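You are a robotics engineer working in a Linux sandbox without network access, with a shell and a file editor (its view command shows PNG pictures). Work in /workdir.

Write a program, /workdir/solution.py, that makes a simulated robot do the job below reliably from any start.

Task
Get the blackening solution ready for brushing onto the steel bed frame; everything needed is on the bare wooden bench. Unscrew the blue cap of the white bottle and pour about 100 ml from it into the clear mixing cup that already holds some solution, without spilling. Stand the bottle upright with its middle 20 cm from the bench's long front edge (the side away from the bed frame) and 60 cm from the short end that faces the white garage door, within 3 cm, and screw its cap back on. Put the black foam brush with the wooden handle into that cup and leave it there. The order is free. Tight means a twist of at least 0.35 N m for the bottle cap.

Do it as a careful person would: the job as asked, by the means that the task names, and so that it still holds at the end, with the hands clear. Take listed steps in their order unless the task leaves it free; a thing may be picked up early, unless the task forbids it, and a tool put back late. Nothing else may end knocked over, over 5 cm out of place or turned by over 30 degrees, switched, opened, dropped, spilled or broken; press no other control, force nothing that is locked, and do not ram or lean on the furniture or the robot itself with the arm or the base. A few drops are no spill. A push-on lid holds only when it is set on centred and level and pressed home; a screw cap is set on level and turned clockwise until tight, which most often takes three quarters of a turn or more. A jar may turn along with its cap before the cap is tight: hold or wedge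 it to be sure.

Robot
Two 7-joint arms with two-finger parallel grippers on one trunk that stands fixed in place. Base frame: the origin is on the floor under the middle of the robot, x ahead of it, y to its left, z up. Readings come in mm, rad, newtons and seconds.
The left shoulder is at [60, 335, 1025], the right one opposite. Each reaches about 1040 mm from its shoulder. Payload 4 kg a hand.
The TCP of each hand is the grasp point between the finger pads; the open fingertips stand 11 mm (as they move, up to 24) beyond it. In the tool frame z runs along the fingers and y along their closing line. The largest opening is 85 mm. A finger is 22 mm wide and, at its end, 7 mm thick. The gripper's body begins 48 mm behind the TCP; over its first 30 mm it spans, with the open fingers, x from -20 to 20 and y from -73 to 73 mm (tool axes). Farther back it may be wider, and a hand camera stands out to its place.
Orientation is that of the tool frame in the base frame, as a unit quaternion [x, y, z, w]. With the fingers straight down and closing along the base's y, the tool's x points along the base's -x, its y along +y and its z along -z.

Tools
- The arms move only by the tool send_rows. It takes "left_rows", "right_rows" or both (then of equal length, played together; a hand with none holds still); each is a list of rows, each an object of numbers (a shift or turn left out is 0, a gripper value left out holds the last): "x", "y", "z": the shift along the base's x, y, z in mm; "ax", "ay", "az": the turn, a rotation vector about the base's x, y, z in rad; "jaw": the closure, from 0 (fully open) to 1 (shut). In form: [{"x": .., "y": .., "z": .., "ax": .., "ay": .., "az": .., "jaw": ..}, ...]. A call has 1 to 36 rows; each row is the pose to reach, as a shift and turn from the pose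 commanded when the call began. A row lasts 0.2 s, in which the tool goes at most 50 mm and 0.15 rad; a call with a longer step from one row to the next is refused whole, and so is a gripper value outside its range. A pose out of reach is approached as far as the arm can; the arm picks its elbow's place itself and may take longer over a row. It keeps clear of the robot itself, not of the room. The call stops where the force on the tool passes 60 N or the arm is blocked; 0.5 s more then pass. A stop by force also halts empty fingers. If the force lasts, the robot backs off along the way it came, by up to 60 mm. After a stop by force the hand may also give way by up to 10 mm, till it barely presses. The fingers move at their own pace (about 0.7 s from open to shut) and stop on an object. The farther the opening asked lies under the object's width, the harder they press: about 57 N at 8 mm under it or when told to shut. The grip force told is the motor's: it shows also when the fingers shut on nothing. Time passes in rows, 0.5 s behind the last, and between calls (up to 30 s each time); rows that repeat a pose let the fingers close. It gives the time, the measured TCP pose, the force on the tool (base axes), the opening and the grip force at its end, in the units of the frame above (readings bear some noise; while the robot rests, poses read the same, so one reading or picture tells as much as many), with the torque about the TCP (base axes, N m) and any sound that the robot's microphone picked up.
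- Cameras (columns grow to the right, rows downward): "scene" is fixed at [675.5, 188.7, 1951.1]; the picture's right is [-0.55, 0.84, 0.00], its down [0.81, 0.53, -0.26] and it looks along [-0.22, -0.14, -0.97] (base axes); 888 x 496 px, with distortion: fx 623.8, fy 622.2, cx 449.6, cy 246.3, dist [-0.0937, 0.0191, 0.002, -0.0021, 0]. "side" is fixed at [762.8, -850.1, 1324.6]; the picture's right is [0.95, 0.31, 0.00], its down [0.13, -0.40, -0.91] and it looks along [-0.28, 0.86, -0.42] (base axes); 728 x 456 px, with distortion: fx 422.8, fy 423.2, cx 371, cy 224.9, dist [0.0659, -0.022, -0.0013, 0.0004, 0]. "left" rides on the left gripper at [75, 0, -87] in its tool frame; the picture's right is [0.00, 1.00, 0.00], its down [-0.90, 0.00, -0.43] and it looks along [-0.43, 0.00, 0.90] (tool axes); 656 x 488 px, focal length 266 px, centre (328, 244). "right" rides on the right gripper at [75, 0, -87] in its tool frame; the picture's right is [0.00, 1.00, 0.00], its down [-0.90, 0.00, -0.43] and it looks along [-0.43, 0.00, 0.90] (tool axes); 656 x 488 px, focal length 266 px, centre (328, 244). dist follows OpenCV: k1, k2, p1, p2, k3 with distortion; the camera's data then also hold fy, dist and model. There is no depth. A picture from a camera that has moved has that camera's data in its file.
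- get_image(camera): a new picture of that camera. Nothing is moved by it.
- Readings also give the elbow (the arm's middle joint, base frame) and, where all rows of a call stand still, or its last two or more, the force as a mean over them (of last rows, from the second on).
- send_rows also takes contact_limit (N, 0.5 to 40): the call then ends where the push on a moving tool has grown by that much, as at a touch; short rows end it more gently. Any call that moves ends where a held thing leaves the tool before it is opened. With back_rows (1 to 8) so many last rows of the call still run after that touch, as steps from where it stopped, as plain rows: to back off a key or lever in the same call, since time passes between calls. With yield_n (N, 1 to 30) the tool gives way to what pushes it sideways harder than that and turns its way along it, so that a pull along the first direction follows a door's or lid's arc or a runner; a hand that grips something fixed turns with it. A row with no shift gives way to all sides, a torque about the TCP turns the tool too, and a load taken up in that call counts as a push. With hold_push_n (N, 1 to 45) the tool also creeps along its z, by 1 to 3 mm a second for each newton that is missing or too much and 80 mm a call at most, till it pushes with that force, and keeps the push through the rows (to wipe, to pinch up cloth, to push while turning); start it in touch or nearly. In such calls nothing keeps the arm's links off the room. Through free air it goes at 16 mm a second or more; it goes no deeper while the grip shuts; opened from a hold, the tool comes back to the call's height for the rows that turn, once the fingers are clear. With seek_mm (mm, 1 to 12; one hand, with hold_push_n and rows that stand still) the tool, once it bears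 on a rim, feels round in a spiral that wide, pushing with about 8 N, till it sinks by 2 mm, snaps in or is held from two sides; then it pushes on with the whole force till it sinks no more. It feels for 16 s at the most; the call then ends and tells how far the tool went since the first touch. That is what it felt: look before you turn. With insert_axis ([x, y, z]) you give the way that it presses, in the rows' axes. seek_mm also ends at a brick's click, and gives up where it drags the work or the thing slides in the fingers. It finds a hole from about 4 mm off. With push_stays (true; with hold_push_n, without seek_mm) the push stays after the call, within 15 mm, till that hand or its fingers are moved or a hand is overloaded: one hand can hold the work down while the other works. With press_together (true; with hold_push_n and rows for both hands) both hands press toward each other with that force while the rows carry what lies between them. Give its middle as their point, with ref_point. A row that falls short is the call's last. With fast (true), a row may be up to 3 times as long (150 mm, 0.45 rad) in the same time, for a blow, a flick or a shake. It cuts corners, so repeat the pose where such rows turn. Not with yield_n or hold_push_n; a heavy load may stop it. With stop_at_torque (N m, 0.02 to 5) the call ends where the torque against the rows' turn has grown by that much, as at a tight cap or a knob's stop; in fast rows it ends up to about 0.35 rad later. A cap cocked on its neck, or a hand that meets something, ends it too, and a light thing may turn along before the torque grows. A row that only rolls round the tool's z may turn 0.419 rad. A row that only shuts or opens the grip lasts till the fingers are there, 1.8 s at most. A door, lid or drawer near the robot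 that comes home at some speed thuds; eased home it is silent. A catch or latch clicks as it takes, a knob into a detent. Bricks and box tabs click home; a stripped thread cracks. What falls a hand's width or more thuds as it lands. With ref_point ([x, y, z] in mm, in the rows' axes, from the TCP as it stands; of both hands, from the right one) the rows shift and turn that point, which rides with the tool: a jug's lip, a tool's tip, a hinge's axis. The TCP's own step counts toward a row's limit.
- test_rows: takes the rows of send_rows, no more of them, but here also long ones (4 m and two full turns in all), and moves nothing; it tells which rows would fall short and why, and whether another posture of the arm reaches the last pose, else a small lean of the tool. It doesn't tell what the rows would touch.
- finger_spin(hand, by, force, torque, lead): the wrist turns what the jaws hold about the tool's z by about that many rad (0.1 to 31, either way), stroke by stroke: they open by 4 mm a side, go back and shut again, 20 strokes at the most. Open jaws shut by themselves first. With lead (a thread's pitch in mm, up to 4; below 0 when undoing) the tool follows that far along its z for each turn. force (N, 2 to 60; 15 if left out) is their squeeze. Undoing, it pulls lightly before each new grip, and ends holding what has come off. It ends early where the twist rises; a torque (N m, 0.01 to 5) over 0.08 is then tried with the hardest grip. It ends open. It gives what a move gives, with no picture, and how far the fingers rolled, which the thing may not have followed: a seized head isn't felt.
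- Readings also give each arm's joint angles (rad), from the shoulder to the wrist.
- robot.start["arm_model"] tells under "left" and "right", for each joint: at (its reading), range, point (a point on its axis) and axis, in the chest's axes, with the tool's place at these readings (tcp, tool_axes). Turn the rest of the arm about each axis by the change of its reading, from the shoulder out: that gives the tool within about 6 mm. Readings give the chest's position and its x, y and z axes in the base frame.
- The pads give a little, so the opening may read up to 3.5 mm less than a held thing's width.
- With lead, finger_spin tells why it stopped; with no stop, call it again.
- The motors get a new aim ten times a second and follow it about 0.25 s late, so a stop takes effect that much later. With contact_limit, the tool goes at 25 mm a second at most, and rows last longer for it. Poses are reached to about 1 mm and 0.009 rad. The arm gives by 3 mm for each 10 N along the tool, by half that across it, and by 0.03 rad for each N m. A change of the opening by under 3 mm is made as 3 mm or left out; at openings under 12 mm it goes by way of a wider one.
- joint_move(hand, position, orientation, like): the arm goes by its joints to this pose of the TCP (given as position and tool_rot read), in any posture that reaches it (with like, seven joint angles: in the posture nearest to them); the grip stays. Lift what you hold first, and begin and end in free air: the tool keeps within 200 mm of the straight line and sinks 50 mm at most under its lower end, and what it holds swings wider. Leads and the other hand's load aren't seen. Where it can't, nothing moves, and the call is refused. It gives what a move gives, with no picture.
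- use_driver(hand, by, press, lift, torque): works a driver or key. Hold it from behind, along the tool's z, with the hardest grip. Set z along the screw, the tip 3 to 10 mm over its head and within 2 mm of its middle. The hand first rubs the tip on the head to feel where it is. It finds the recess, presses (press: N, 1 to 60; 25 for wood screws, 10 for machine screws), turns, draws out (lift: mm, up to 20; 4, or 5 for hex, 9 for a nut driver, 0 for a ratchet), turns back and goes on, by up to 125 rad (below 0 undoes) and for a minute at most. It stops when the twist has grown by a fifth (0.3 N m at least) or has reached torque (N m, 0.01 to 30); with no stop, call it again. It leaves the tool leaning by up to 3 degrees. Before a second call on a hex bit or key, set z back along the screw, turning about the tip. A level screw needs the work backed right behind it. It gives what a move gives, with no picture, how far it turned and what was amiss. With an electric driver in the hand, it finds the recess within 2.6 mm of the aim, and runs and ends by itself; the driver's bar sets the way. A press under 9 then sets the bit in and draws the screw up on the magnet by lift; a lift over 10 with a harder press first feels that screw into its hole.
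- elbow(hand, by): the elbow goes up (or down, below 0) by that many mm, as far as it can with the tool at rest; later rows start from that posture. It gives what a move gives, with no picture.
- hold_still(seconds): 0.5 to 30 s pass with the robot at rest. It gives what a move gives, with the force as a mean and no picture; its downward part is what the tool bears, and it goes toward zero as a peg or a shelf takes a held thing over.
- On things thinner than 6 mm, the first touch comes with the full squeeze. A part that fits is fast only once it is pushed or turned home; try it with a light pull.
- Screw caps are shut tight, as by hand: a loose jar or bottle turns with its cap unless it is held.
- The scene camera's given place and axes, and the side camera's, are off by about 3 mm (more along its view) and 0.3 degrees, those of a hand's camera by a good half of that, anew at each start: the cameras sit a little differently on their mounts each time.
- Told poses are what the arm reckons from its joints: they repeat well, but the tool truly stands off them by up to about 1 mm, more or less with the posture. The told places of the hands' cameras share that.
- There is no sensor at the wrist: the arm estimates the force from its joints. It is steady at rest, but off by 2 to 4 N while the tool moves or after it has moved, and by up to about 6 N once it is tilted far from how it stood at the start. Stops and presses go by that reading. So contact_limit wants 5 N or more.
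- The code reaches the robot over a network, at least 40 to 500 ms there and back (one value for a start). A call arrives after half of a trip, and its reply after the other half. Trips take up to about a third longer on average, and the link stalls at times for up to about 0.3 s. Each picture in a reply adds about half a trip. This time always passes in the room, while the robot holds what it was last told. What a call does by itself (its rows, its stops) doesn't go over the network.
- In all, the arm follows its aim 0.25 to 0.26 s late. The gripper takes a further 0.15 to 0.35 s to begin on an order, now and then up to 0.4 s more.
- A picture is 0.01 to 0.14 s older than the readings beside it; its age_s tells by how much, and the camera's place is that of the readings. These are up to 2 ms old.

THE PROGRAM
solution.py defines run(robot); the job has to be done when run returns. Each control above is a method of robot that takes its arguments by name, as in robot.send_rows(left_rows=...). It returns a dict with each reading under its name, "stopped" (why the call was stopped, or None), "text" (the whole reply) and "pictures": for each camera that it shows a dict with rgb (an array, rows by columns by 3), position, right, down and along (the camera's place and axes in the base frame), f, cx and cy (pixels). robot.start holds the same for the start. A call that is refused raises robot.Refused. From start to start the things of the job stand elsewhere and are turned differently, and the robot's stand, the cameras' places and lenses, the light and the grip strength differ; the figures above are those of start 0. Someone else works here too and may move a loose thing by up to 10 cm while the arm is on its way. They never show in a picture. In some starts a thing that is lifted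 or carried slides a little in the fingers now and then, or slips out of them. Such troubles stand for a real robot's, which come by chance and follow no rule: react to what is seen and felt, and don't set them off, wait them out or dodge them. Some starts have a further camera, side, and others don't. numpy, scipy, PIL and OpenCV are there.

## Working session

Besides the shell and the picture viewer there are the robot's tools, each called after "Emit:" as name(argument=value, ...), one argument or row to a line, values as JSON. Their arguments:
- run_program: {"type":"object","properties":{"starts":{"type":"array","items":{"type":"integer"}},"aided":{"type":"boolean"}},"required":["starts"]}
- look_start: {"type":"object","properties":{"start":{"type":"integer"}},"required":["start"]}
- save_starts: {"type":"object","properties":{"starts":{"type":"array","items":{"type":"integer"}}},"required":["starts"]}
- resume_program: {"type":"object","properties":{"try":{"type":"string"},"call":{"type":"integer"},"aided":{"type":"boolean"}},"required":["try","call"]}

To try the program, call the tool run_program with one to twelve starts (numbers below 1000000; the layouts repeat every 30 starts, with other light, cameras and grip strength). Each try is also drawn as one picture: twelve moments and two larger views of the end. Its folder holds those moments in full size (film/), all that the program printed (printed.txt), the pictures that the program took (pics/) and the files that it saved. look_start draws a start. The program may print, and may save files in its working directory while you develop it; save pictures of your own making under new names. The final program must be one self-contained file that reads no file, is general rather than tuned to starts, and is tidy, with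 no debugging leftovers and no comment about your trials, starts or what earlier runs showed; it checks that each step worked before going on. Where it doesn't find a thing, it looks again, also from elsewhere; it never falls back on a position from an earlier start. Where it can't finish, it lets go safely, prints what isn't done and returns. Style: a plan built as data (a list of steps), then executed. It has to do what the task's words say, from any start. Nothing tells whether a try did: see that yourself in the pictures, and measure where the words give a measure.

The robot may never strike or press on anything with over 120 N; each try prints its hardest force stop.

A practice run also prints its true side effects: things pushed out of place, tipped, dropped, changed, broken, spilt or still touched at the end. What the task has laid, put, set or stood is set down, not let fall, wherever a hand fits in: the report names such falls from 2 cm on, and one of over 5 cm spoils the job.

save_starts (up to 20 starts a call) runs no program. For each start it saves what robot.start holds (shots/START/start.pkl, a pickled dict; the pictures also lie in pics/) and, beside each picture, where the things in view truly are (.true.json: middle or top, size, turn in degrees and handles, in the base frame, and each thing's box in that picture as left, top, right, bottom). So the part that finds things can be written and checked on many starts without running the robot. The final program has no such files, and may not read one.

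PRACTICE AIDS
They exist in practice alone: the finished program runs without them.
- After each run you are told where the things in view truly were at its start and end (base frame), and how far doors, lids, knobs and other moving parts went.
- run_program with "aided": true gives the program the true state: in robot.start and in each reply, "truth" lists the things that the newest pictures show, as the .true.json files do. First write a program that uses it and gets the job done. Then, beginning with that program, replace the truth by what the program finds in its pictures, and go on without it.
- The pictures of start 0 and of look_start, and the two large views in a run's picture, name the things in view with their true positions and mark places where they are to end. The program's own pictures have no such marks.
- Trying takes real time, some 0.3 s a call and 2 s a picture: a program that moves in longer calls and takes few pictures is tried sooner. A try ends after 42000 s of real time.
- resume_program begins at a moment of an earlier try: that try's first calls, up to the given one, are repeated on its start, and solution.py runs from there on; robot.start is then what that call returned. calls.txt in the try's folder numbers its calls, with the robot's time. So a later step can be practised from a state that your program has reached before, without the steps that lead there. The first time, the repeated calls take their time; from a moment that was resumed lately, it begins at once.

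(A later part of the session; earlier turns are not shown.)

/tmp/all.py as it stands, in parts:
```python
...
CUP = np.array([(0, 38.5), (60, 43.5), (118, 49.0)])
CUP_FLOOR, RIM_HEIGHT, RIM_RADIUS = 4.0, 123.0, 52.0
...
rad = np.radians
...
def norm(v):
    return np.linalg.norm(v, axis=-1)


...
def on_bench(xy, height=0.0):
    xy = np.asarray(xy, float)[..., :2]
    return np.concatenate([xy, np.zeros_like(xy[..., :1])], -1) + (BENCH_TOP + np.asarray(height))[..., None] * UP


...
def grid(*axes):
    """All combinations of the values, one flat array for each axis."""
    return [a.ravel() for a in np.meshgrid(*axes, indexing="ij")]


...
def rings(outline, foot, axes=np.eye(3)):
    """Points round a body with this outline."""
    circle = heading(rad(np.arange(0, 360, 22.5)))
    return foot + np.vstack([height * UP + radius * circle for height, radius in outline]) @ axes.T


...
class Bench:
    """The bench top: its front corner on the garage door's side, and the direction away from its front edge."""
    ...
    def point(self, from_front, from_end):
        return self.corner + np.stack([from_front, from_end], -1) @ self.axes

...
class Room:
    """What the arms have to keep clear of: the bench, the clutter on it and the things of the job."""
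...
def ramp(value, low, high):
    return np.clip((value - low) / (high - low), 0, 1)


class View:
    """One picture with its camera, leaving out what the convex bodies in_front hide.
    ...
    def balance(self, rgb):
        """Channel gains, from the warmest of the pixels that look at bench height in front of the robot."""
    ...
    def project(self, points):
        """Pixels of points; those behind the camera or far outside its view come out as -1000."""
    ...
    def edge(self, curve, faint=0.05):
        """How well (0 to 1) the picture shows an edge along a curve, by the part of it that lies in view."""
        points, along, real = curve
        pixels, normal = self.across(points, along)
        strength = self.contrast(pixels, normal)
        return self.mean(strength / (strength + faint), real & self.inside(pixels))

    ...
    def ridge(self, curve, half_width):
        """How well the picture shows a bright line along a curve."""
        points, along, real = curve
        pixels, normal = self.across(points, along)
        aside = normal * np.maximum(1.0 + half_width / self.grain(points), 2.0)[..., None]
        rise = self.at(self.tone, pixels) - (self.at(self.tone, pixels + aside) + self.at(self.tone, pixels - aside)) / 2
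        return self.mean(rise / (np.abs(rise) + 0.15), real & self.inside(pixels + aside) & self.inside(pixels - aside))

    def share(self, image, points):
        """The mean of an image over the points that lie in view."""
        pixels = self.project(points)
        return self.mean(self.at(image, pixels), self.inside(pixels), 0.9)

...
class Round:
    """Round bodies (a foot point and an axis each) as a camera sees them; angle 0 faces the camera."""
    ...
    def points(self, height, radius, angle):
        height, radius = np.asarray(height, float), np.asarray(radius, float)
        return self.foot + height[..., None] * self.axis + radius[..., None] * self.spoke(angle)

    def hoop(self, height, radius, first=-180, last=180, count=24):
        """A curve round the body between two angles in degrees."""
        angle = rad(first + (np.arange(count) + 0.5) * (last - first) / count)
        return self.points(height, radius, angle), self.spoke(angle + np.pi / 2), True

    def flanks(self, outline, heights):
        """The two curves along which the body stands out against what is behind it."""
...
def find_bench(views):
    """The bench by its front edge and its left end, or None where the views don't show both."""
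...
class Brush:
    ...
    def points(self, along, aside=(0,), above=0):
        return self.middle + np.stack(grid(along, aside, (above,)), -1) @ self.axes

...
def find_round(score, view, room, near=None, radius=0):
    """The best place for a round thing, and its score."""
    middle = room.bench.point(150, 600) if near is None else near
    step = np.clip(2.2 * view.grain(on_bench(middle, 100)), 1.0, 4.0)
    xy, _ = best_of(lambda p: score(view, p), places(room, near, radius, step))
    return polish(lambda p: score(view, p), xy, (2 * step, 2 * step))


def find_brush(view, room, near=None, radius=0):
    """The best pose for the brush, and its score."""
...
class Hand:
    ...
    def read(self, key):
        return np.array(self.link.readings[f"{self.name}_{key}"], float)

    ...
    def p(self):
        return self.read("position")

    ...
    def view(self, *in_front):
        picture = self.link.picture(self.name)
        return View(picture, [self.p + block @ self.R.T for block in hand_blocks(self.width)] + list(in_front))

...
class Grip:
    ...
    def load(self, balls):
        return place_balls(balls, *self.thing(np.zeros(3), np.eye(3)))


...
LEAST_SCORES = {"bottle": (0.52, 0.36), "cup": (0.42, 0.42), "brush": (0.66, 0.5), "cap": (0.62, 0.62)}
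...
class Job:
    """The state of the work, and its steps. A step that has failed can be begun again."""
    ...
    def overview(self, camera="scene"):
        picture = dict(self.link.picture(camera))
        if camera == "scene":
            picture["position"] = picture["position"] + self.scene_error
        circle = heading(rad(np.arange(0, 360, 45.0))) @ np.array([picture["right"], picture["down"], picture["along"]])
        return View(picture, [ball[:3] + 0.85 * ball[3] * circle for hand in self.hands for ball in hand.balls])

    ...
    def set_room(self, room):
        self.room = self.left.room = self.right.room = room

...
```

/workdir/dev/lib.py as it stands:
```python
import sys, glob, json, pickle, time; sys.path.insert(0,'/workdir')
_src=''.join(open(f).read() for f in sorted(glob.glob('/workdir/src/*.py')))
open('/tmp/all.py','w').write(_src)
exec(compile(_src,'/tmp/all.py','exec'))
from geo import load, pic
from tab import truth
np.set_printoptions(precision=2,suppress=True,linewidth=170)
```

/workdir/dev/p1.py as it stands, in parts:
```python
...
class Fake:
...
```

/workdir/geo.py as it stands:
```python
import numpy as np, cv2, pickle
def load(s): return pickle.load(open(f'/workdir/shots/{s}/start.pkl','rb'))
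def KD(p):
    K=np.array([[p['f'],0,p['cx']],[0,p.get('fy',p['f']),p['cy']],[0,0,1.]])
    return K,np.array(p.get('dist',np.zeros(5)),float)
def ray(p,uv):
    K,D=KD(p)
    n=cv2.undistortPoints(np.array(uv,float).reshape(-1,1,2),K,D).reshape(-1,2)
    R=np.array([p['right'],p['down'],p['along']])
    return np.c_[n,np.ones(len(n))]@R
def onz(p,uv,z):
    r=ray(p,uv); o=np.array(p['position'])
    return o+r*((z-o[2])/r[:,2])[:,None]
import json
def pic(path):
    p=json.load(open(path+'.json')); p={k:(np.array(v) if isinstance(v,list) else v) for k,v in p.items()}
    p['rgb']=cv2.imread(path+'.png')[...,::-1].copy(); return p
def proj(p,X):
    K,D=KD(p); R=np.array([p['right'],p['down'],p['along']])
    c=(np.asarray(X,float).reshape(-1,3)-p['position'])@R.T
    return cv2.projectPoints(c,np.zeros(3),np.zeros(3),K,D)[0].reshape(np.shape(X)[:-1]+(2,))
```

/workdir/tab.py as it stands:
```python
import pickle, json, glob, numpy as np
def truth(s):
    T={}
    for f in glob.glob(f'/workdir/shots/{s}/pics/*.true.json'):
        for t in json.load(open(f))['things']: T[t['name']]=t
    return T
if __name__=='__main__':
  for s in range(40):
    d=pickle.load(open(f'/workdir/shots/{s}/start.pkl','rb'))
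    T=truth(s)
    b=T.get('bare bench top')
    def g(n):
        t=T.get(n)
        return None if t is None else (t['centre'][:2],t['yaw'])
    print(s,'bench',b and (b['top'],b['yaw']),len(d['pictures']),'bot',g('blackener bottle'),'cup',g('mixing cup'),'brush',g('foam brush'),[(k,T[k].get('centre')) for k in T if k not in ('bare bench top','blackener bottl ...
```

View /workdir/pics/z.png

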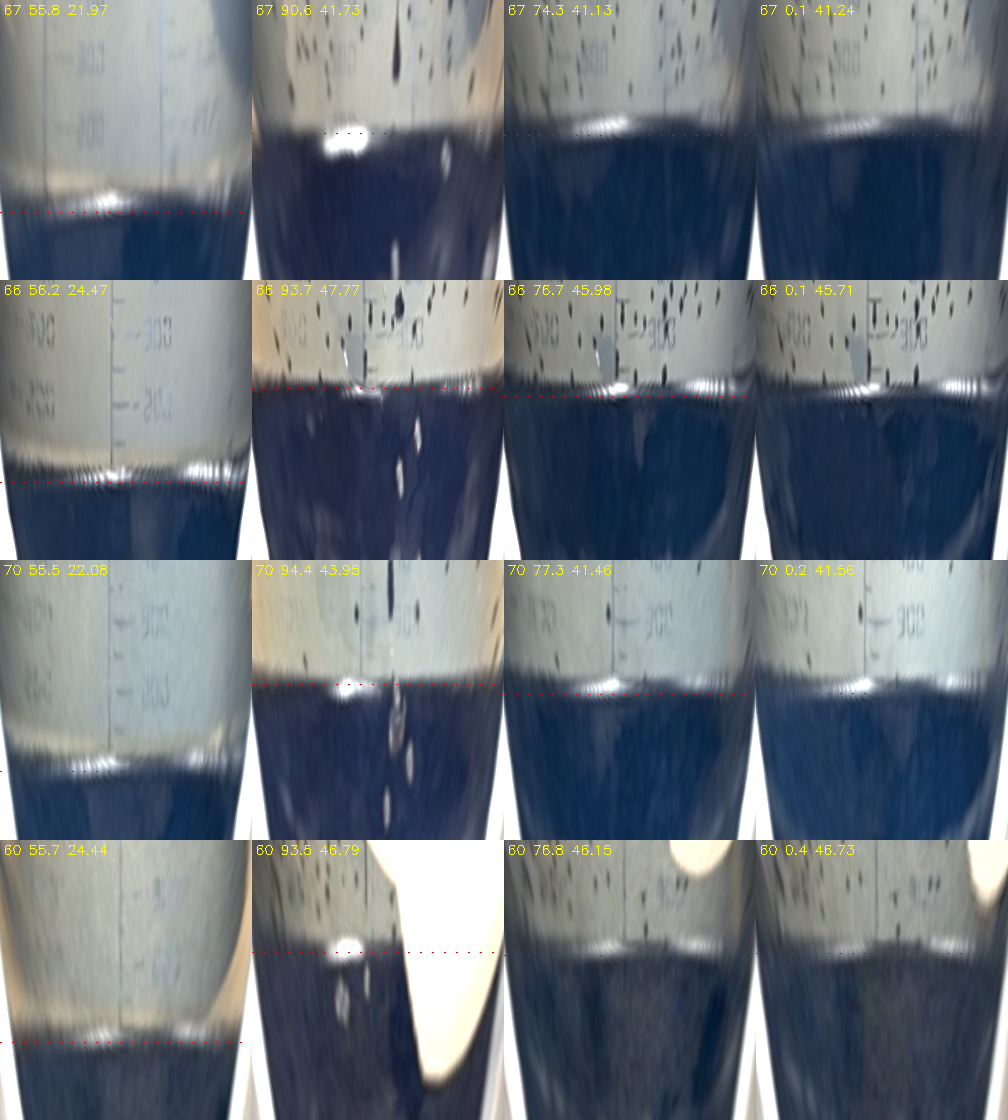

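```bash
cd /workdir && grep -v -E "travel| tilt " runs/017_start70/notes.txt | cut -c1-200 | sed -n 1,110p
```

```text
t 0 ===== find the bench and the things on it
bench [507.78 547.93] 0.002058697309156617
t 0 cup far [ 861.89 -205.55] 0.20
t 0 bottle far [700.3    1.39] 0.75
t 0 brush far [ 672.98 -244.11    2.97] 0.88
t 0 cup far [ 862.56 -206.  ] 0.20
t 11 cup far [ 862.39 -206.  ] 0.21
t 11 cup far [650.38 229.59] 0.82
t 11 ===== unscrew the cap
t 11 bottle far [700.43   1.3 ] 0.75
t 24 bottle close [694.28  -0.92] 0.64
t 26 bottle close [694.44  -1.8 ] 0.64
held [-1.18  0.42  0.68  0.07] 0.66 True 85.3
held [ 1.49  0.63 -0.58  0.02] 0.72 True 66.7
t 31 cup far [654.72 240.54] 0.17
t 31 brush far [ 673.08 -244.09    2.97] 0.88
work cost here inf [693.49  -1.94  -0.    -0.09]
work spot [ 604.12 -101.88   -0.     -0.09]
held [ 1.67  0.93 -0.83  0.03] 0.72 True 66.7
set down [ 604.26 -101.78    0.05   -0.08]
held [-0.38 -0.08  0.6   0.09] 0.65 True 85.3
held [ 1.77  0.51 -0.76  0.02] 0.71 True 66.7
cap seen at [  1.51   0.34 155.13] 0.60
top [ 603.29 -102.02] 0.81 [ 603.59 -101.27]
top [ 608.37 -101.71] 0.84 [ 603.59 -101.27]
spin {'by': -14.0, 'torque': 1.5, 'lead': -3.0} [ 607.8 -102.7  989.9] 32.7 [ 0.15  0.8  -0.61  0.95  0.43  1.5   2.56] fingers rolled: -11.694 | strokes: 4 | stopped: it has come off its thread and i
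held [ 1.02  0.3  -0.55 -0.  ] 0.70 False 66.7
cap in hand [-0.33 -2.34  9.82] 0.53 32.4
right stopped: stopped in row 12 (right hand): the force on the tool changed by as much as was asked; the commanded pose now lies on the row's line, as far along as the tool got [ 630.  -412.7  833. ]
cap laid [ 630.  -412.7  833. ]
top [ 628.11 -414.82] 0.82 [ 629.75 -411.82]
t 128 ===== pour 100 ml into the cup
held [ 1.35  0.41 -0.69 -0.  ] 0.72 False 66.7
t 130 cup far [654.77 240.54] 0.17
t 130 brush far [ 672.99 -244.06    2.98] 0.88
t 130 cap far [ 634.57 -405.83] 0.85
pour plan cost 0.12 yaw -40 side 1 [  0.04   0.04   0.04   1.   -11.4  -99.35 277.49   0.07   0.61  -0.79]
held [ 2.13  0.56 -0.93 -0.  ] 0.69 False 66.7
held [ 1.83  0.73 -0.78 -0.  ] 0.69 False 66.7
t 147 cup close [647.74 236.84] 0.75
held [ 2.06  1.03 -0.68  0.01] 0.67 False 66.7
held [ 1.93  1.33 -0.39 -0.  ] 0.66 False 66.7
held [ 2.16  1.47 -0.69  0.01] 0.70 False 66.7
held [ 2.42  0.98 -0.48  0.  ] 0.69 False 66.7
t 187 ===== screw the cap back on
held [ 1.5   0.67 -0.8  -0.  ] 0.71 False 66.7
t 187 cap far [ 631.77 -398.6 ] 0.85
MOVED cap [ 628.11 -414.82] [ 631.77 -398.6 ]
held [ 1.73  0.6  -0.59 -0.  ] 0.71 False 66.7
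t 187 cup far [652.08 248.75] 0.20
t 187 brush far [ 670.53 -236.88    2.97] 0.89
t 187 cap far [ 631.94 -398.64] 0.85
work cost here inf [693.11 291.37 148.89  -0.69]
work spot [ 604.12 -101.88   -0.     -0.87]
held [ 1.53  0.89 -1.09 -0.  ] 0.68 False 66.7
set down [ 603.79 -102.2     0.08   -0.87]
held [ 1.12  0.96 -0.09  0.12] 0.66 False 85.3
held [ 0.39  0.73 -1.14 -0.  ] 0.75 False 66.7
t 212 cap far [ 631.94 -398.64] 0.85
top [ 628.81 -410.22] 0.83 [ 631.77 -398.6 ]
top [ 628.81 -414.53] 0.82 [ 631.77 -398.6 ]
cap in hand [-1.15 -2.05  2.  ] 0.51 32.7
cap in hand [-1.56 -1.54  2.11] 0.55 32.7
top [ 607.32 -106.02] 0.80 [ 603.7 -101.8]
cap in hand [-1.72 -1.85  2.78] 0.54 32.7
top [ 606.04 -105.37] 0.82 [ 607.32 -106.02]
seek [ 603.7 -102.3  985.4] [ 0.8 -0.3 -0.2] stopped in row 3 (right hand): it sank and bears again, or is held from two sides; the commanded pose is now the measured one 0, 1024.9] | chest axes: [[1.
cap in hand [-1.49 -1.41  2.06] 0.54 32.7
sunk 7.7
spin {'by': 14.0, 'torque': 0.55, 'lead': 3.0} [ 605.  -102.9  981.4] 49.1 [ 0.43  0.74  0.07  0.98 -0.03  1.44  0.53] fingers rolled: 9.215 | strokes: 5 | stopped: the twist at the wrist rose to the 
cap seen at [  1.32  -0.35 155.07] 0.53
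t 305 ===== stand the bottle in its place
held [ 1.67  1.1  -1.44  0.04] 0.66 True 66.7
t 305 cup far [651.85 247.8 ] 0.17
t 305 brush far [ 670.4  -236.81    2.97] 0.87
held [-1.9   0.72 -3.93  0.  ] 0.66 True 66.4
set down [709.05 -52.17   1.21  -0.78]
t 318 bottle close [712.64 -52.71] 0.63
t 329 ===== put the brush into the cup
t 329 cup far [652.08 247.8 ] 0.17
t 329 cup far [ 859.28 -198.58] 0.20
t 329 cup far [651.85 247.75] 0.17
t 329 cup far [ 859.62 -198.81] 0.21
t 329 cup far [650.2  229.54] 0.81
t 329 bottle far [713.26 -42.72] 0.76
t 329 cup far [651.85 247.75] 0.17
t 329 brush far [ 670.4  -236.93    2.98] 0.88
t 329 brush far [ 670.5  -236.87    2.98] 0.88
t 329 bottle far [713.26 -42.72] 0.76
t 329 cup far [651.85 247.75] 0.17
t 329 brush far [ 670.47 -236.83    2.98] 0.88
t 329 brush far [ 670.4  -236.93    2.98] 0.88
brush plan 3.65 right along 0 pitch 90 rolled 1 by [-3.57  2.37  2.44] to [160. 790.] yaw -49 RELAY
brush near [ 666.18 -245.83    2.98] 0.86
between the fingers 0.81 [0.22 0.03 1.15]
brush width 10.0 [ 666.4 -245.8  827.5]
t 350 bottle far [713.26 -42.72] 0.76
t 350 cup far [652.08 247.8 ] 0.17
bare at cup 0.43
brush laid [ 669.58 -242.5   809.45]
t 366 bottle far [713.26 -42.72] 0.76
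t 366 cup far [652.08 247.8 ] 0.17
t 366 brush far [ 667.35 -227.92    5.41] 0.86
MOVED brush [ 669.58 -242.5    -0.87] [ 667.35 -227.92    5.41]
t 366 brush far [ 667.35 -227.92    5.41] 0.86
brush plan 2.76 left along -66 pitch 58 rolled 0 by [-99.96 296.09   2.09] to [ 58.63 479.88] yaw 69 spin 39 lean 0
brush near [ 668.31 -240.52    5.41] 0.78
between the fingers 0.81 [ 0.   -0.44  0.4 ]
brush width 10.0 [ 625.5 -189.8  828.5]
t 385 bottle far [713.26 -42.72] 0.77
```

```bash
cd /workdir && grep -h "bare at cup" runs/017_start*/notes.txt | sort | uniq -c | tail -12; for s in 60 61 62 63 64 65 66 67 68 69 70 71; do echo $s $(grep -m1 "cup far" runs/017_start$s/notes.txt | awk '{print $NF}') $(grep -m1 "bottle far" runs/017_start$s/notes.txt | awk '{print $NF}') $(grep -m1 "brush far" runs/017_start$s/notes.txt | awk '{print $NF}') $(grep -m1 "cap far" runs/017_start$s/notes.txt | awk '{print $NF}'); done
cat > dev/maps.py <<'EOF'
from lib import *
f=sys.argv[1]; p=pic(f); v=View(p); X=np.array(eval(sys.argv[2]),float); u=v.project(X).astype(int); h=60
c=lambda im:cv2.resize(im[u[1]-h:u[1]+h,u[0]-h:u[0]+h],None,fx=3,fy=3,interpolation=cv2.INTER_NEAREST)
g=lambda m:c(np.dstack([np.clip(m*255,0,255).astype(np.uint8)]*3))
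top=p['rgb'][...,::-1]; row=np.hstack([c(top),g(v.wood),g(v.cool),g(v.warmth*4+0.3)])
cv2.imwrite('/workdir/pics/z.png',np.vstack([cv2.copyMakeBorder(top,0,0,0,row.shape[1]-top.shape[1],0),row])); print(v.balance(cv2.GaussianBlur(p['rgb'].astype(np.float32),(0,0),0.7)))
EOF
cd dev && python3 maps.py /workdir/runs/017_start70/pics/001_scene '(651,238,860)'
```

```text
     55 bare at cup 0.00
      1 bare at cup 0.12
      1 bare at cup 0.19
      3 bare at cup 0.43
60 0.78 0.78 0.94 0.86
61 0.67 0.79 0.86 0.86
62 0.77 0.83 0.90 0.87
63 0.76 0.77 0.90 0.84
64 0.67 0.79 0.84 0.84
65 0.68 0.78 0.85 0.85
66 0.70 0.79 0.80 0.82
67 0.74 0.73 0.88 0.85
68 0.69 0.76 0.89 0.86
69 0.70 0.77 0.89 0.78
70 0.20 0.75 0.88 0.85
71 0.70 0.75 0.78 0.73
[0.9  0.88 0.83]
```

View /workdir/pics/z.png

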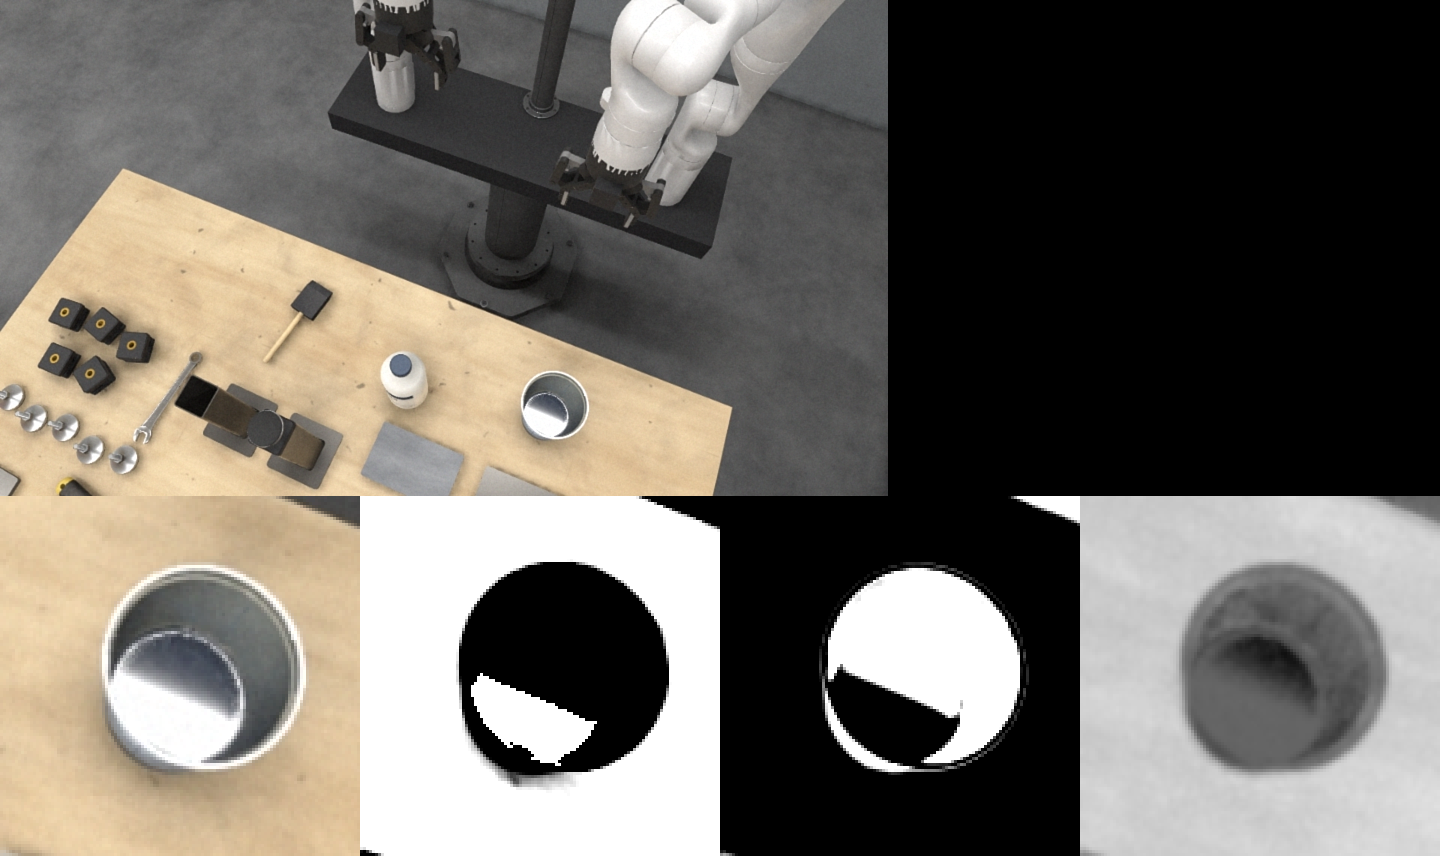

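Emit:
save_starts(
  starts=[100,101,102,103,104,105,106,107,108,109,110,111,112,113,114,115,116,117,118,119],
)

```text
shots/100: start.pkl, pics/000_scene.true.json, pics/000_right.true.json, pics/000_left.true.json, pics/000_side.true.json
shots/101: start.pkl, pics/000_scene.true.json, pics/000_right.true.json, pics/000_left.true.json, pics/000_side.true.json
shots/102: start.pkl, pics/000_scene.true.json, pics/000_right.true.json, pics/000_left.true.json, pics/000_side.true.json
shots/103: start.pkl, pics/000_scene.true.json, pics/000_right.true.json, pics/000_left.true.json, pics/000_side.true.json
shots/104: start.pkl, pics/000_scene.true.json, pics/000_right.true.json, pics/000_left.true.json, pics/000_side.true.json
shots/105: start.pkl, pics/000_scene.true.json, pics/000_right.true.json, pics/000_left.true.json, pics/000_side.true.json
shots/106: start.pkl, pics/000_scene.true.json, pics/000_right.true.json, pics/000_left.true.json, pics/000_side.true.json
shots/107: start.pkl, pics/000_scene.true.json, pics/000_right.true.json, pics/000_left.true.json, pics/000_side.true.json
shots/108: start.pkl, pics/000_scene.true.json, pics/000_right.true.json, pics/000_left.true.json, pics/000_side.true.json
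shots/109: start.pkl, pics/000_scene.true.json, pics/000_right.true.json, pics/000_left.true.json, pics/000_side.true.json
shots/110: start.pkl, pics/000_scene.true.json, pics/000_right.true.json, pics/000_left.true.json, pics/000_side.true.json
shots/111: start.pkl, pics/000_scene.true.json, pics/000_right.true.json, pics/000_left.true.json, pics/000_side.true.json
shots/112: start.pkl, pics/000_scene.true.json, pics/000_right.true.json, pics/000_left.true.json, pics/000_side.true.json
shots/113: start.pkl, pics/000_scene.true.json, pics/000_right.true.json, pics/000_left.true.json, pics/000_side.true.json
shots/114: start.pkl, pics/000_scene.true.json, pics/000_right.true.json, pics/000_left.true.json, pics/000_side.true.json
shots/115: start.pkl, pics/000_scene.true.json, pics/000_right.true.json, pics/000_left.true.json, pics/000_side.true.json
shots/116: start.pkl, pics/000_scene.true.json, pics/000_right.true.json, pics/000_left.true.json, pics/000_side.true.json
shots/117: start.pkl, pics/000_scene.true.json, pics/000_right.true.json, pics/000_left.true.json, pics/000_side.true.json
shots/118: start.pkl, pics/000_scene.true.json, pics/000_right.true.json, pics/000_left.true.json, pics/000_side.true.json
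shots/119: start.pkl, pics/000_scene.true.json, pics/000_right.true.json, pics/000_left.true.json, pics/000_side.true.json
```

Emit:
save_starts(
  starts=[120,121,122,123,124,125,126,127,128,129,130,131,132,133,134,135,136,137,138,139],
)

```text
shots/120: start.pkl, pics/000_scene.true.json, pics/000_right.true.json, pics/000_left.true.json, pics/000_side.true.json
shots/121: start.pkl, pics/000_scene.true.json, pics/000_right.true.json, pics/000_left.true.json, pics/000_side.true.json
shots/122: start.pkl, pics/000_scene.true.json, pics/000_right.true.json, pics/000_left.true.json, pics/000_side.true.json
shots/123: start.pkl, pics/000_scene.true.json, pics/000_right.true.json, pics/000_left.true.json, pics/000_side.true.json
shots/124: start.pkl, pics/000_scene.true.json, pics/000_right.true.json, pics/000_left.true.json, pics/000_side.true.json
shots/125: start.pkl, pics/000_scene.true.json, pics/000_right.true.json, pics/000_left.true.json, pics/000_side.true.json
shots/126: start.pkl, pics/000_scene.true.json, pics/000_right.true.json, pics/000_left.true.json, pics/000_side.true.json
shots/127: start.pkl, pics/000_scene.true.json, pics/000_right.true.json, pics/000_left.true.json, pics/000_side.true.json
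shots/128: start.pkl, pics/000_scene.true.json, pics/000_right.true.json, pics/000_left.true.json, pics/000_side.true.json
shots/129: start.pkl, pics/000_scene.true.json, pics/000_right.true.json, pics/000_left.true.json, pics/000_side.true.json
shots/130: start.pkl, pics/000_scene.true.json, pics/000_right.true.json, pics/000_left.true.json, pics/000_side.true.json
shots/131: start.pkl, pics/000_scene.true.json, pics/000_right.true.json, pics/000_left.true.json, pics/000_side.true.json
shots/132: start.pkl, pics/000_scene.true.json, pics/000_right.true.json, pics/000_left.true.json, pics/000_side.true.json
shots/133: start.pkl, pics/000_scene.true.json, pics/000_right.true.json, pics/000_left.true.json, pics/000_side.true.json
shots/134: start.pkl, pics/000_scene.true.json, pics/000_right.true.json, pics/000_left.true.json, pics/000_side.true.json
shots/135: start.pkl, pics/000_scene.true.json, pics/000_right.true.json, pics/000_left.true.json, pics/000_side.true.json
shots/136: start.pkl, pics/000_scene.true.json, pics/000_right.true.json, pics/000_left.true.json, pics/000_side.true.json
shots/137: start.pkl, pics/000_scene.true.json, pics/000_right.true.json, pics/000_left.true.json, pics/000_side.true.json
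shots/138: start.pkl, pics/000_scene.true.json, pics/000_right.true.json, pics/000_left.true.json, pics/000_side.true.json
shots/139: start.pkl, pics/000_scene.true.json, pics/000_right.true.json, pics/000_left.true.json, pics/000_side.true.json
```

Emit:
save_starts(
  starts=[140,141,142,143,144,145,146,147,148,149,150,151,152,153,154,155,156,157,158,159],
)

```text
shots/140: start.pkl, pics/000_scene.true.json, pics/000_right.true.json, pics/000_left.true.json, pics/000_side.true.json
shots/141: start.pkl, pics/000_scene.true.json, pics/000_right.true.json, pics/000_left.true.json, pics/000_side.true.json
shots/142: start.pkl, pics/000_scene.true.json, pics/000_right.true.json, pics/000_left.true.json, pics/000_side.true.json
shots/143: start.pkl, pics/000_scene.true.json, pics/000_right.true.json, pics/000_left.true.json, pics/000_side.true.json
shots/144: start.pkl, pics/000_scene.true.json, pics/000_right.true.json, pics/000_left.true.json, pics/000_side.true.json
shots/145: start.pkl, pics/000_scene.true.json, pics/000_right.true.json, pics/000_left.true.json, pics/000_side.true.json
shots/146: start.pkl, pics/000_scene.true.json, pics/000_right.true.json, pics/000_left.true.json, pics/000_side.true.json
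shots/147: start.pkl, pics/000_scene.true.json, pics/000_right.true.json, pics/000_left.true.json, pics/000_side.true.json
shots/148: start.pkl, pics/000_scene.true.json, pics/000_right.true.json, pics/000_left.true.json, pics/000_side.true.json
shots/149: start.pkl, pics/000_scene.true.json, pics/000_right.true.json, pics/000_left.true.json, pics/000_side.true.json
shots/150: start.pkl, pics/000_scene.true.json, pics/000_right.true.json, pics/000_left.true.json, pics/000_side.true.json
shots/151: start.pkl, pics/000_scene.true.json, pics/000_right.true.json, pics/000_left.true.json, pics/000_side.true.json
shots/152: start.pkl, pics/000_scene.true.json, pics/000_right.true.json, pics/000_left.true.json, pics/000_side.true.json
shots/153: start.pkl, pics/000_scene.true.json, pics/000_right.true.json, pics/000_left.true.json, pics/000_side.true.json
shots/154: start.pkl, pics/000_scene.true.json, pics/000_right.true.json, pics/000_left.true.json, pics/000_side.true.json
shots/155: start.pkl, pics/000_scene.true.json, pics/000_right.true.json, pics/000_left.true.json, pics/000_side.true.json
shots/156: start.pkl, pics/000_scene.true.json, pics/000_right.true.json, pics/000_left.true.json, pics/000_side.true.json
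shots/157: start.pkl, pics/000_scene.true.json, pics/000_right.true.json, pics/000_left.true.json, pics/000_side.true.json
shots/158: start.pkl, pics/000_scene.true.json, pics/000_right.true.json, pics/000_left.true.json, pics/000_side.true.json
shots/159: start.pkl, pics/000_scene.true.json, pics/000_right.true.json, pics/000_left.true.json, pics/000_side.true.json
```

Emit:
save_starts(
  starts=[160,161,162,163,164,165,166,167,168,169,170,171,172,173,174,175,176,177,178,179],
)

```text
shots/160: start.pkl, pics/000_scene.true.json, pics/000_right.true.json, pics/000_left.true.json, pics/000_side.true.json
shots/161: start.pkl, pics/000_scene.true.json, pics/000_right.true.json, pics/000_left.true.json, pics/000_side.true.json
shots/162: start.pkl, pics/000_scene.true.json, pics/000_right.true.json, pics/000_left.true.json, pics/000_side.true.json
shots/163: start.pkl, pics/000_scene.true.json, pics/000_right.true.json, pics/000_left.true.json, pics/000_side.true.json
shots/164: start.pkl, pics/000_scene.true.json, pics/000_right.true.json, pics/000_left.true.json, pics/000_side.true.json
shots/165: start.pkl, pics/000_scene.true.json, pics/000_right.true.json, pics/000_left.true.json, pics/000_side.true.json
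shots/166: start.pkl, pics/000_scene.true.json, pics/000_right.true.json, pics/000_left.true.json, pics/000_side.true.json
shots/167: start.pkl, pics/000_scene.true.json, pics/000_right.true.json, pics/000_left.true.json, pics/000_side.true.json
shots/168: start.pkl, pics/000_scene.true.json, pics/000_right.true.json, pics/000_left.true.json, pics/000_side.true.json
shots/169: start.pkl, pics/000_scene.true.json, pics/000_right.true.json, pics/000_left.true.json, pics/000_side.true.json
shots/170: start.pkl, pics/000_scene.true.json, pics/000_right.true.json, pics/000_left.true.json, pics/000_side.true.json
shots/171: start.pkl, pics/000_scene.true.json, pics/000_right.true.json, pics/000_left.true.json, pics/000_side.true.json
shots/172: start.pkl, pics/000_scene.true.json, pics/000_right.true.json, pics/000_left.true.json, pics/000_side.true.json
shots/173: start.pkl, pics/000_scene.true.json, pics/000_right.true.json, pics/000_left.true.json, pics/000_side.true.json
shots/174: start.pkl, pics/000_scene.true.json, pics/000_right.true.json, pics/000_left.true.json, pics/000_side.true.json
shots/175: start.pkl, pics/000_scene.true.json, pics/000_right.true.json, pics/000_left.true.json, pics/000_side.true.json
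shots/176: start.pkl, pics/000_scene.true.json, pics/000_right.true.json, pics/000_left.true.json, pics/000_side.true.json
shots/177: start.pkl, pics/000_scene.true.json, pics/000_right.true.json, pics/000_left.true.json, pics/000_side.true.json
shots/178: start.pkl, pics/000_scene.true.json, pics/000_right.true.json, pics/000_left.true.json, pics/000_side.true.json
shots/179: start.pkl, pics/000_scene.true.json, pics/000_right.true.json, pics/000_left.true.json, pics/000_side.true.json
```

Emit:
save_starts(
  starts=[180,181,182,183,184,185,186,187,188,189,190,191,192,193,194,195,196,197,198,199],
)

```text
shots/180: start.pkl, pics/000_scene.true.json, pics/000_right.true.json, pics/000_left.true.json, pics/000_side.true.json
shots/181: start.pkl, pics/000_scene.true.json, pics/000_right.true.json, pics/000_left.true.json, pics/000_side.true.json
shots/182: start.pkl, pics/000_scene.true.json, pics/000_right.true.json, pics/000_left.true.json, pics/000_side.true.json
shots/183: start.pkl, pics/000_scene.true.json, pics/000_right.true.json, pics/000_left.true.json, pics/000_side.true.json
shots/184: start.pkl, pics/000_scene.true.json, pics/000_right.true.json, pics/000_left.true.json, pics/000_side.true.json
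shots/185: start.pkl, pics/000_scene.true.json, pics/000_right.true.json, pics/000_left.true.json, pics/000_side.true.json
shots/186: start.pkl, pics/000_scene.true.json, pics/000_right.true.json, pics/000_left.true.json, pics/000_side.true.json
shots/187: start.pkl, pics/000_scene.true.json, pics/000_right.true.json, pics/000_left.true.json, pics/000_side.true.json
shots/188: start.pkl, pics/000_scene.true.json, pics/000_right.true.json, pics/000_left.true.json, pics/000_side.true.json
shots/189: start.pkl, pics/000_scene.true.json, pics/000_right.true.json, pics/000_left.true.json, pics/000_side.true.json
shots/190: start.pkl, pics/000_scene.true.json, pics/000_right.true.json, pics/000_left.true.json, pics/000_side.true.json
shots/191: start.pkl, pics/000_scene.true.json, pics/000_right.true.json, pics/000_left.true.json, pics/000_side.true.json
shots/192: start.pkl, pics/000_scene.true.json, pics/000_right.true.json, pics/000_left.true.json, pics/000_side.true.json
shots/193: start.pkl, pics/000_scene.true.json, pics/000_right.true.json, pics/000_left.true.json, pics/000_side.true.json
shots/194: start.pkl, pics/000_scene.true.json, pics/000_right.true.json, pics/000_left.true.json, pics/000_side.true.json
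shots/195: start.pkl, pics/000_scene.true.json, pics/000_right.true.json, pics/000_left.true.json, pics/000_side.true.json
shots/196: start.pkl, pics/000_scene.true.json, pics/000_right.true.json, pics/000_left.true.json, pics/000_side.true.json
shots/197: start.pkl, pics/000_scene.true.json, pics/000_right.true.json, pics/000_left.true.json, pics/000_side.true.json
shots/198: start.pkl, pics/000_scene.true.json, pics/000_right.true.json, pics/000_left.true.json, pics/000_side.true.json
shots/199: start.pkl, pics/000_scene.true.json, pics/000_right.true.json, pics/000_left.true.json, pics/000_side.true.json
```

```bash
cd /workdir && cat tab.py && cat > dev/s1.py <<'EOF'
# perception sweep over saved starts: bench error, and error/score of each thing from scene (and side)
from lib import *
import lib; lib.note=lambda *a:None
from p1 import Fake
def one(s):
    d=load(s); job=Job(Fake(d)); job.link.readings=dict(d); T=truth(s)
    views=[job.overview(),job.left.view(),job.right.view()]; bench=find_bench(views)
    tb=np.array(T['bare bench top']['centre'][:2]) if 'centre' in T['bare bench top'] else np.array(T['bare bench top']['top'][:2])
    corner=tb+(-400,665); out=['%3d'%s]
    if bench is None: out+=['NOBENCH']; bench=Bench(corner,0.)
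    goal=bench.point(200.,600.)-(corner+(200,-600)); out+=['goal %3.0f %3.0f'%tuple(goal)]
    room=Room(bench); job.set_room(room)
    for cam in ('scene','side'):
        if cam not in d['pictures']: out+=['no side']; continue
        v=views[0] if cam=='scene' else job.overview('side'); out+=['|']
        for n,k,sc in (('mixing cup','cup',cup_score),('blackener bottle','bottle',bottle_score),('foam brush','brush',None)):
            t=np.array(T[n]['centre'][:2],float) if n in T else np.zeros(2)
            pose,val=find_brush(v,room) if sc is None else find_round(sc,v,room)
            e=norm(pose[:2]-t); flag='!!' if e>25 and val>=LEAST_SCORES[k][0] else '??' if val<LEAST_SCORES[k][0]+0.05 and cam=='scene' else '  '
            out+=['%s %3.0f %.2f%s'%(k[:2],e,val,flag)]
        if cam=='scene':
            cup=np.array(T['mixing cup']['centre'][:2],float); out+=['glare %.2f'%v.share(v.wood, rings([(20, 15), (20, 28)], on_bench(cup)))]
    return out
if __name__=='__main__':
    for s in eval(sys.argv[1]): print(*one(s),flush=True)
EOF
cd dev; export OMP_NUM_THREADS=1 OPENBLAS_NUM_THREADS=1; (python3 s1.py 'range(100,150)' > /tmp/o1.txt 2>&1 & sleep 2; python3 s1.py 'range(150,200)' > /tmp/o2.txt 2>&1; wait); cat /tmp/o1.txt /tmp/o2.txt
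```

```text
import pickle, json, glob, numpy as np
def truth(s):
    T={}
    for f in glob.glob(f'/workdir/shots/{s}/pics/*.true.json'):
        for t in json.load(open(f))['things']: T[t['name']]=t
    return T
if __name__=='__main__':
  for s in range(40):
    d=pickle.load(open(f'/workdir/shots/{s}/start.pkl','rb'))
    T=truth(s)
    b=T.get('bare bench top')
    def g(n):
        t=T.get(n)
        return None if t is None else (t['centre'][:2],t['yaw'])
    print(s,'bench',b and (b['top'],b['yaw']),len(d['pictures']),'bot',g('blackener bottle'),'cup',g('mixing cup'),'brush',g('foam brush'),[(k,T[k].get('centre')) for k in T if k not in ('bare bench top','blackener bottle','bottle cap','mixing cup','foam brush')])
100 goal  -0  -1 | cu   2 0.79   bo   3 0.79   br   6 0.87   glare 0.00 | cu   9 0.40   bo   5 0.73   br   4 0.83  
101 goal   1  -6 | cu   6 0.76   bo   6 0.78   br   7 0.87   glare 0.00 | cu   4 0.61   bo   4 0.69   br   5 0.63  
102 goal   1  -0 | cu   5 0.67   bo   4 0.81   br   4 0.87   glare 0.00 | cu  12 0.60   bo   2 0.72   br   5 0.84  
Traceback (most recent call last):
  File "/workdir/dev/s1.py", line 25, in <module>
    for s in eval(sys.argv[1]): print(*one(s),flush=True)
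                                       ~~~^^^
  File "/workdir/dev/s1.py", line 8, in one
    tb=np.array(T['bare bench top']['centre'][:2]) if 'centre' in T['bare bench top'] else np.array(T['bare bench top']['top'][:2])
                                                                  ~^^^^^^^^^^^^^^^^^^
KeyError: 'bare bench top'
150 goal   0   5 | cu  10 0.79   bo  10 0.78   br  11 0.88   glare 0.00 | cu   5 0.81   bo   4 0.74   br   4 0.84  
Traceback (most recent call last):
  File "/workdir/dev/s1.py", line 25, in <module>
    for s in eval(sys.argv[1]): print(*one(s),flush=True)
                                       ~~~^^^
  File "/workdir/dev/s1.py", line 8, in one
    tb=np.array(T['bare bench top']['centre'][:2]) if 'centre' in T['bare bench top'] else np.array(T['bare bench top']['top'][:2])
                                                                  ~^^^^^^^^^^^^^^^^^^
KeyError: 'bare bench top'
```

```bash
cd /workdir/dev && python3 - <<'EOF'
s=open('s1.py').read()
a=s.index("    tb=np.array"); b=s.index("    corner=tb")
s=s[:a]+"    for o in range(s%30,200,30): T={**truth(o),**T}\n    tb=np.array(T['bare bench top']['top'][:2]) if 'bare bench top' in T else bench.corner-(-400,665)\n"+s[b:]
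open('s1.py','w').write(s)
EOF
export OMP_NUM_THREADS=1 OPENBLAS_NUM_THREADS=1; (python3 s1.py 'range(100,150)' > /tmp/o1.txt 2>&1 & sleep 2; python3 s1.py 'range(150,200)' > /tmp/o2.txt 2>&1; wait); cat /tmp/o1.txt /tmp/o2.txt > /tmp/sweep0.txt; wc -l /tmp/sweep0.txt; grep -E '!!|\?\?|NOBENCH|glare 0.[1-9]|Error' /tmp/sweep0.txt; awk '{print $3,$4}' /tmp/sweep0.txt | python3 -c "
import sys,numpy as np; a=np.array([l.split() for l in sys.stdin if 'goal' not in l],float); print('goal err max',abs(a).max(0),'std',a.std(0))"
```

```text
100 /tmp/sweep0.txt
120 goal   2   4 | cu  13 0.68   bo  12 0.76   br  14 0.91   glare 0.00 | cu  13 0.61   bo  17 0.69   br  30 0.77!!
149 goal   6   1 | cu   8 0.76   bo   9 0.74   br 382 0.50?? glare 0.00 | cu   5 0.63   bo   5 0.72   br 311 0.47  
153 goal   1   1 | cu   4 0.75   bo   4 0.75   br   6 0.92   glare 0.00 | cu  12 0.85   bo  18 0.73   br  32 0.72!!
157 goal  -0  -1 | cu   1 0.80   bo   1 0.74   br   1 0.89   glare 0.00 | cu 294 0.47!! bo   3 0.75   br   4 0.87  
160 goal   1  -1 | cu   1 0.77   bo   1 0.78   br   2 0.91   glare 0.23 | cu   4 0.70   bo   3 0.69   br 411 0.73!!
165 goal   1   8 | cu  12 0.74   bo  10 0.76   br  10 0.87   glare 0.00 | cu   4 0.83   bo   3 0.77   br 162 0.72!!
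173 NOBENCH goal   0   0 | cu   8 0.76   bo   8 0.77   br   6 0.85   glare 0.00 | cu   4 0.75   bo  10 0.40   br   3 0.65  
187 goal  -1  -4 | cu   6 0.75   bo   6 0.74   br   7 0.85   glare 0.00 | cu 284 0.46!! bo   5 0.74   br   1 0.84  
goal err max [ 6. 10.] std [1.68526507 3.18045506]
```

```bash
cd /workdir/dev && cat > s2.py <<'EOF'
from lib import *
import lib; lib.note=lambda *a:None
from p1 import Fake
def variant(view,xy):
    cup = Round(view, on_bench(xy))
    from_side = ramp(cup.camera_radius / cup.camera_height, 0.5, 1.2)[..., 0]
    height, angle = grid((70, 90, 110), rad(np.arange(140, 221, 20.0)))
    cool = view.share(view.cool, cup.points(height, 0.9*np.interp(height, *CUP.T), angle))
    rim = view.ridge(cup.hoop(RIM_HEIGHT, RIM_RADIUS, count=36), 3.0)
    wall = view.edge(cup.flanks(CUP, np.arange(10.0, 115, 8))) + 0.5 * view.edge(cup.hoop(0, CUP[0, 1], -60, 60, 10))
    return (0.25 + 0.75 * cool) * (rim * (1 - 0.6 * from_side) + 0.5 * wall * from_side)
def both(view,xy):
    cup = Round(view, on_bench(xy))
    height, angle = grid((40, 70, 100), rad(np.arange(-40, 41, 20.0)))
    cool = np.maximum(*(view.share(view.cool, cup.points(height, 0.85*np.interp(height, *CUP.T), angle+side)) for side in (0,np.pi)))
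    from_side = ramp(cup.camera_radius / cup.camera_height, 0.5, 1.2)[..., 0]
    rim = view.ridge(cup.hoop(RIM_HEIGHT, RIM_RADIUS, count=36), 3.0)
    wall = view.edge(cup.flanks(CUP, np.arange(10.0, 115, 8))) + 0.5 * view.edge(cup.hoop(0, CUP[0, 1], -60, 60, 10))
    return (0.25 + 0.75 * cool) * (rim * (1 - 0.6 * from_side) + 0.5 * wall * from_side)
def test(v,room,t):
    out=[]
    for sc in (cup_score,variant,both):
        out+=[find_round(sc,v,room,t,24)[1],find_round(lambda v,xy:sc(v,xy)*(norm(xy-t)>45),v,room)[1]]
    return out+[v.share(v.wood,rings([(RIM_HEIGHT-10,44)],on_bench(t)))]
rows=[]
for s in eval(sys.argv[1]):
    d=load(s); job=Job(Fake(d)); job.link.readings=dict(d); t=np.array(truth(s)['mixing cup']['centre'][:2],float)
    room=Room(Bench((505,550),0.)); room=Room(find_bench([job.overview(),job.left.view(),job.right.view()]) or room.bench)
    rows.append([s]+test(job.overview(),room,t)+(test(job.overview('side'),room,t) if 'side' in d['pictures'] else [np.nan]*7))
a=np.array(rows); print('min',np.nanmin(a,0)[1:]); print('p10',np.nanpercentile(a,10,0)[1:]); print('p90',np.nanpercentile(a,90,0)[1:]); print('max',np.nanmax(a,0)[1:])
for f in ('001','117'):
  fs=[x for x in sorted(glob.glob('/workdir/runs/017_start70/pics/*_scene.png')) if x.split('/')[-1][:3]>=f]
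  print('70',np.array(test(View(pic(fs[0][:-4])),Room(Bench((505,550),0.)),np.array([651.,238]))))
EOF
export OMP_NUM_THREADS=1 OPENBLAS_NUM_THREADS=1; (python3 s2.py 'range(100,150)' > /tmp/o1.txt 2>&1 & sleep 2; python3 s2.py 'range(150,200)' > /tmp/o2.txt 2>&1; wait); echo "scene: old T F, far T F, both T F, bare | side: same"; cat /tmp/o1.txt /tmp/o2.txt
```

```text
scene: old T F, far T F, both T F, bare | side: same
min [0.57 0.12 0.64 0.14 0.64 0.16 0.   0.37 0.32 0.38 0.33 0.49 0.32 0.  ]
p10 [0.65 0.15 0.67 0.15 0.67 0.17 0.   0.55 0.37 0.6  0.4  0.61 0.39 0.  ]
p90 [0.77 0.22 0.79 0.22 0.79 0.24 0.   0.85 0.5  0.82 0.51 0.85 0.51 0.  ]
max [0.8  0.25 0.8  0.25 0.8  0.27 0.13 0.9  0.54 0.9  0.53 0.9  0.54 0.01]
70 [0.17 0.2  0.68 0.21 0.68 0.21 0.25]
70 [0.15 0.21 0.51 0.22 0.51 0.22 0.19]
min [0.6  0.12 0.61 0.14 0.61 0.15 0.   0.37 0.33 0.5  0.35 0.42 0.34 0.  ]
p10 [0.65 0.14 0.69 0.15 0.69 0.16 0.   0.56 0.35 0.6  0.41 0.61 0.37 0.  ]
p90 [0.77 0.23 0.78 0.23 0.78 0.24 0.02 0.85 0.52 0.83 0.51 0.85 0.52 0.01]
max [0.8  0.27 0.8  0.28 0.8  0.31 0.12 0.88 0.58 0.88 0.53 0.88 0.58 0.01]
70 [0.17 0.2  0.68 0.21 0.68 0.21 0.25]
70 [0.15 0.21 0.51 0.22 0.51 0.22 0.19]
```

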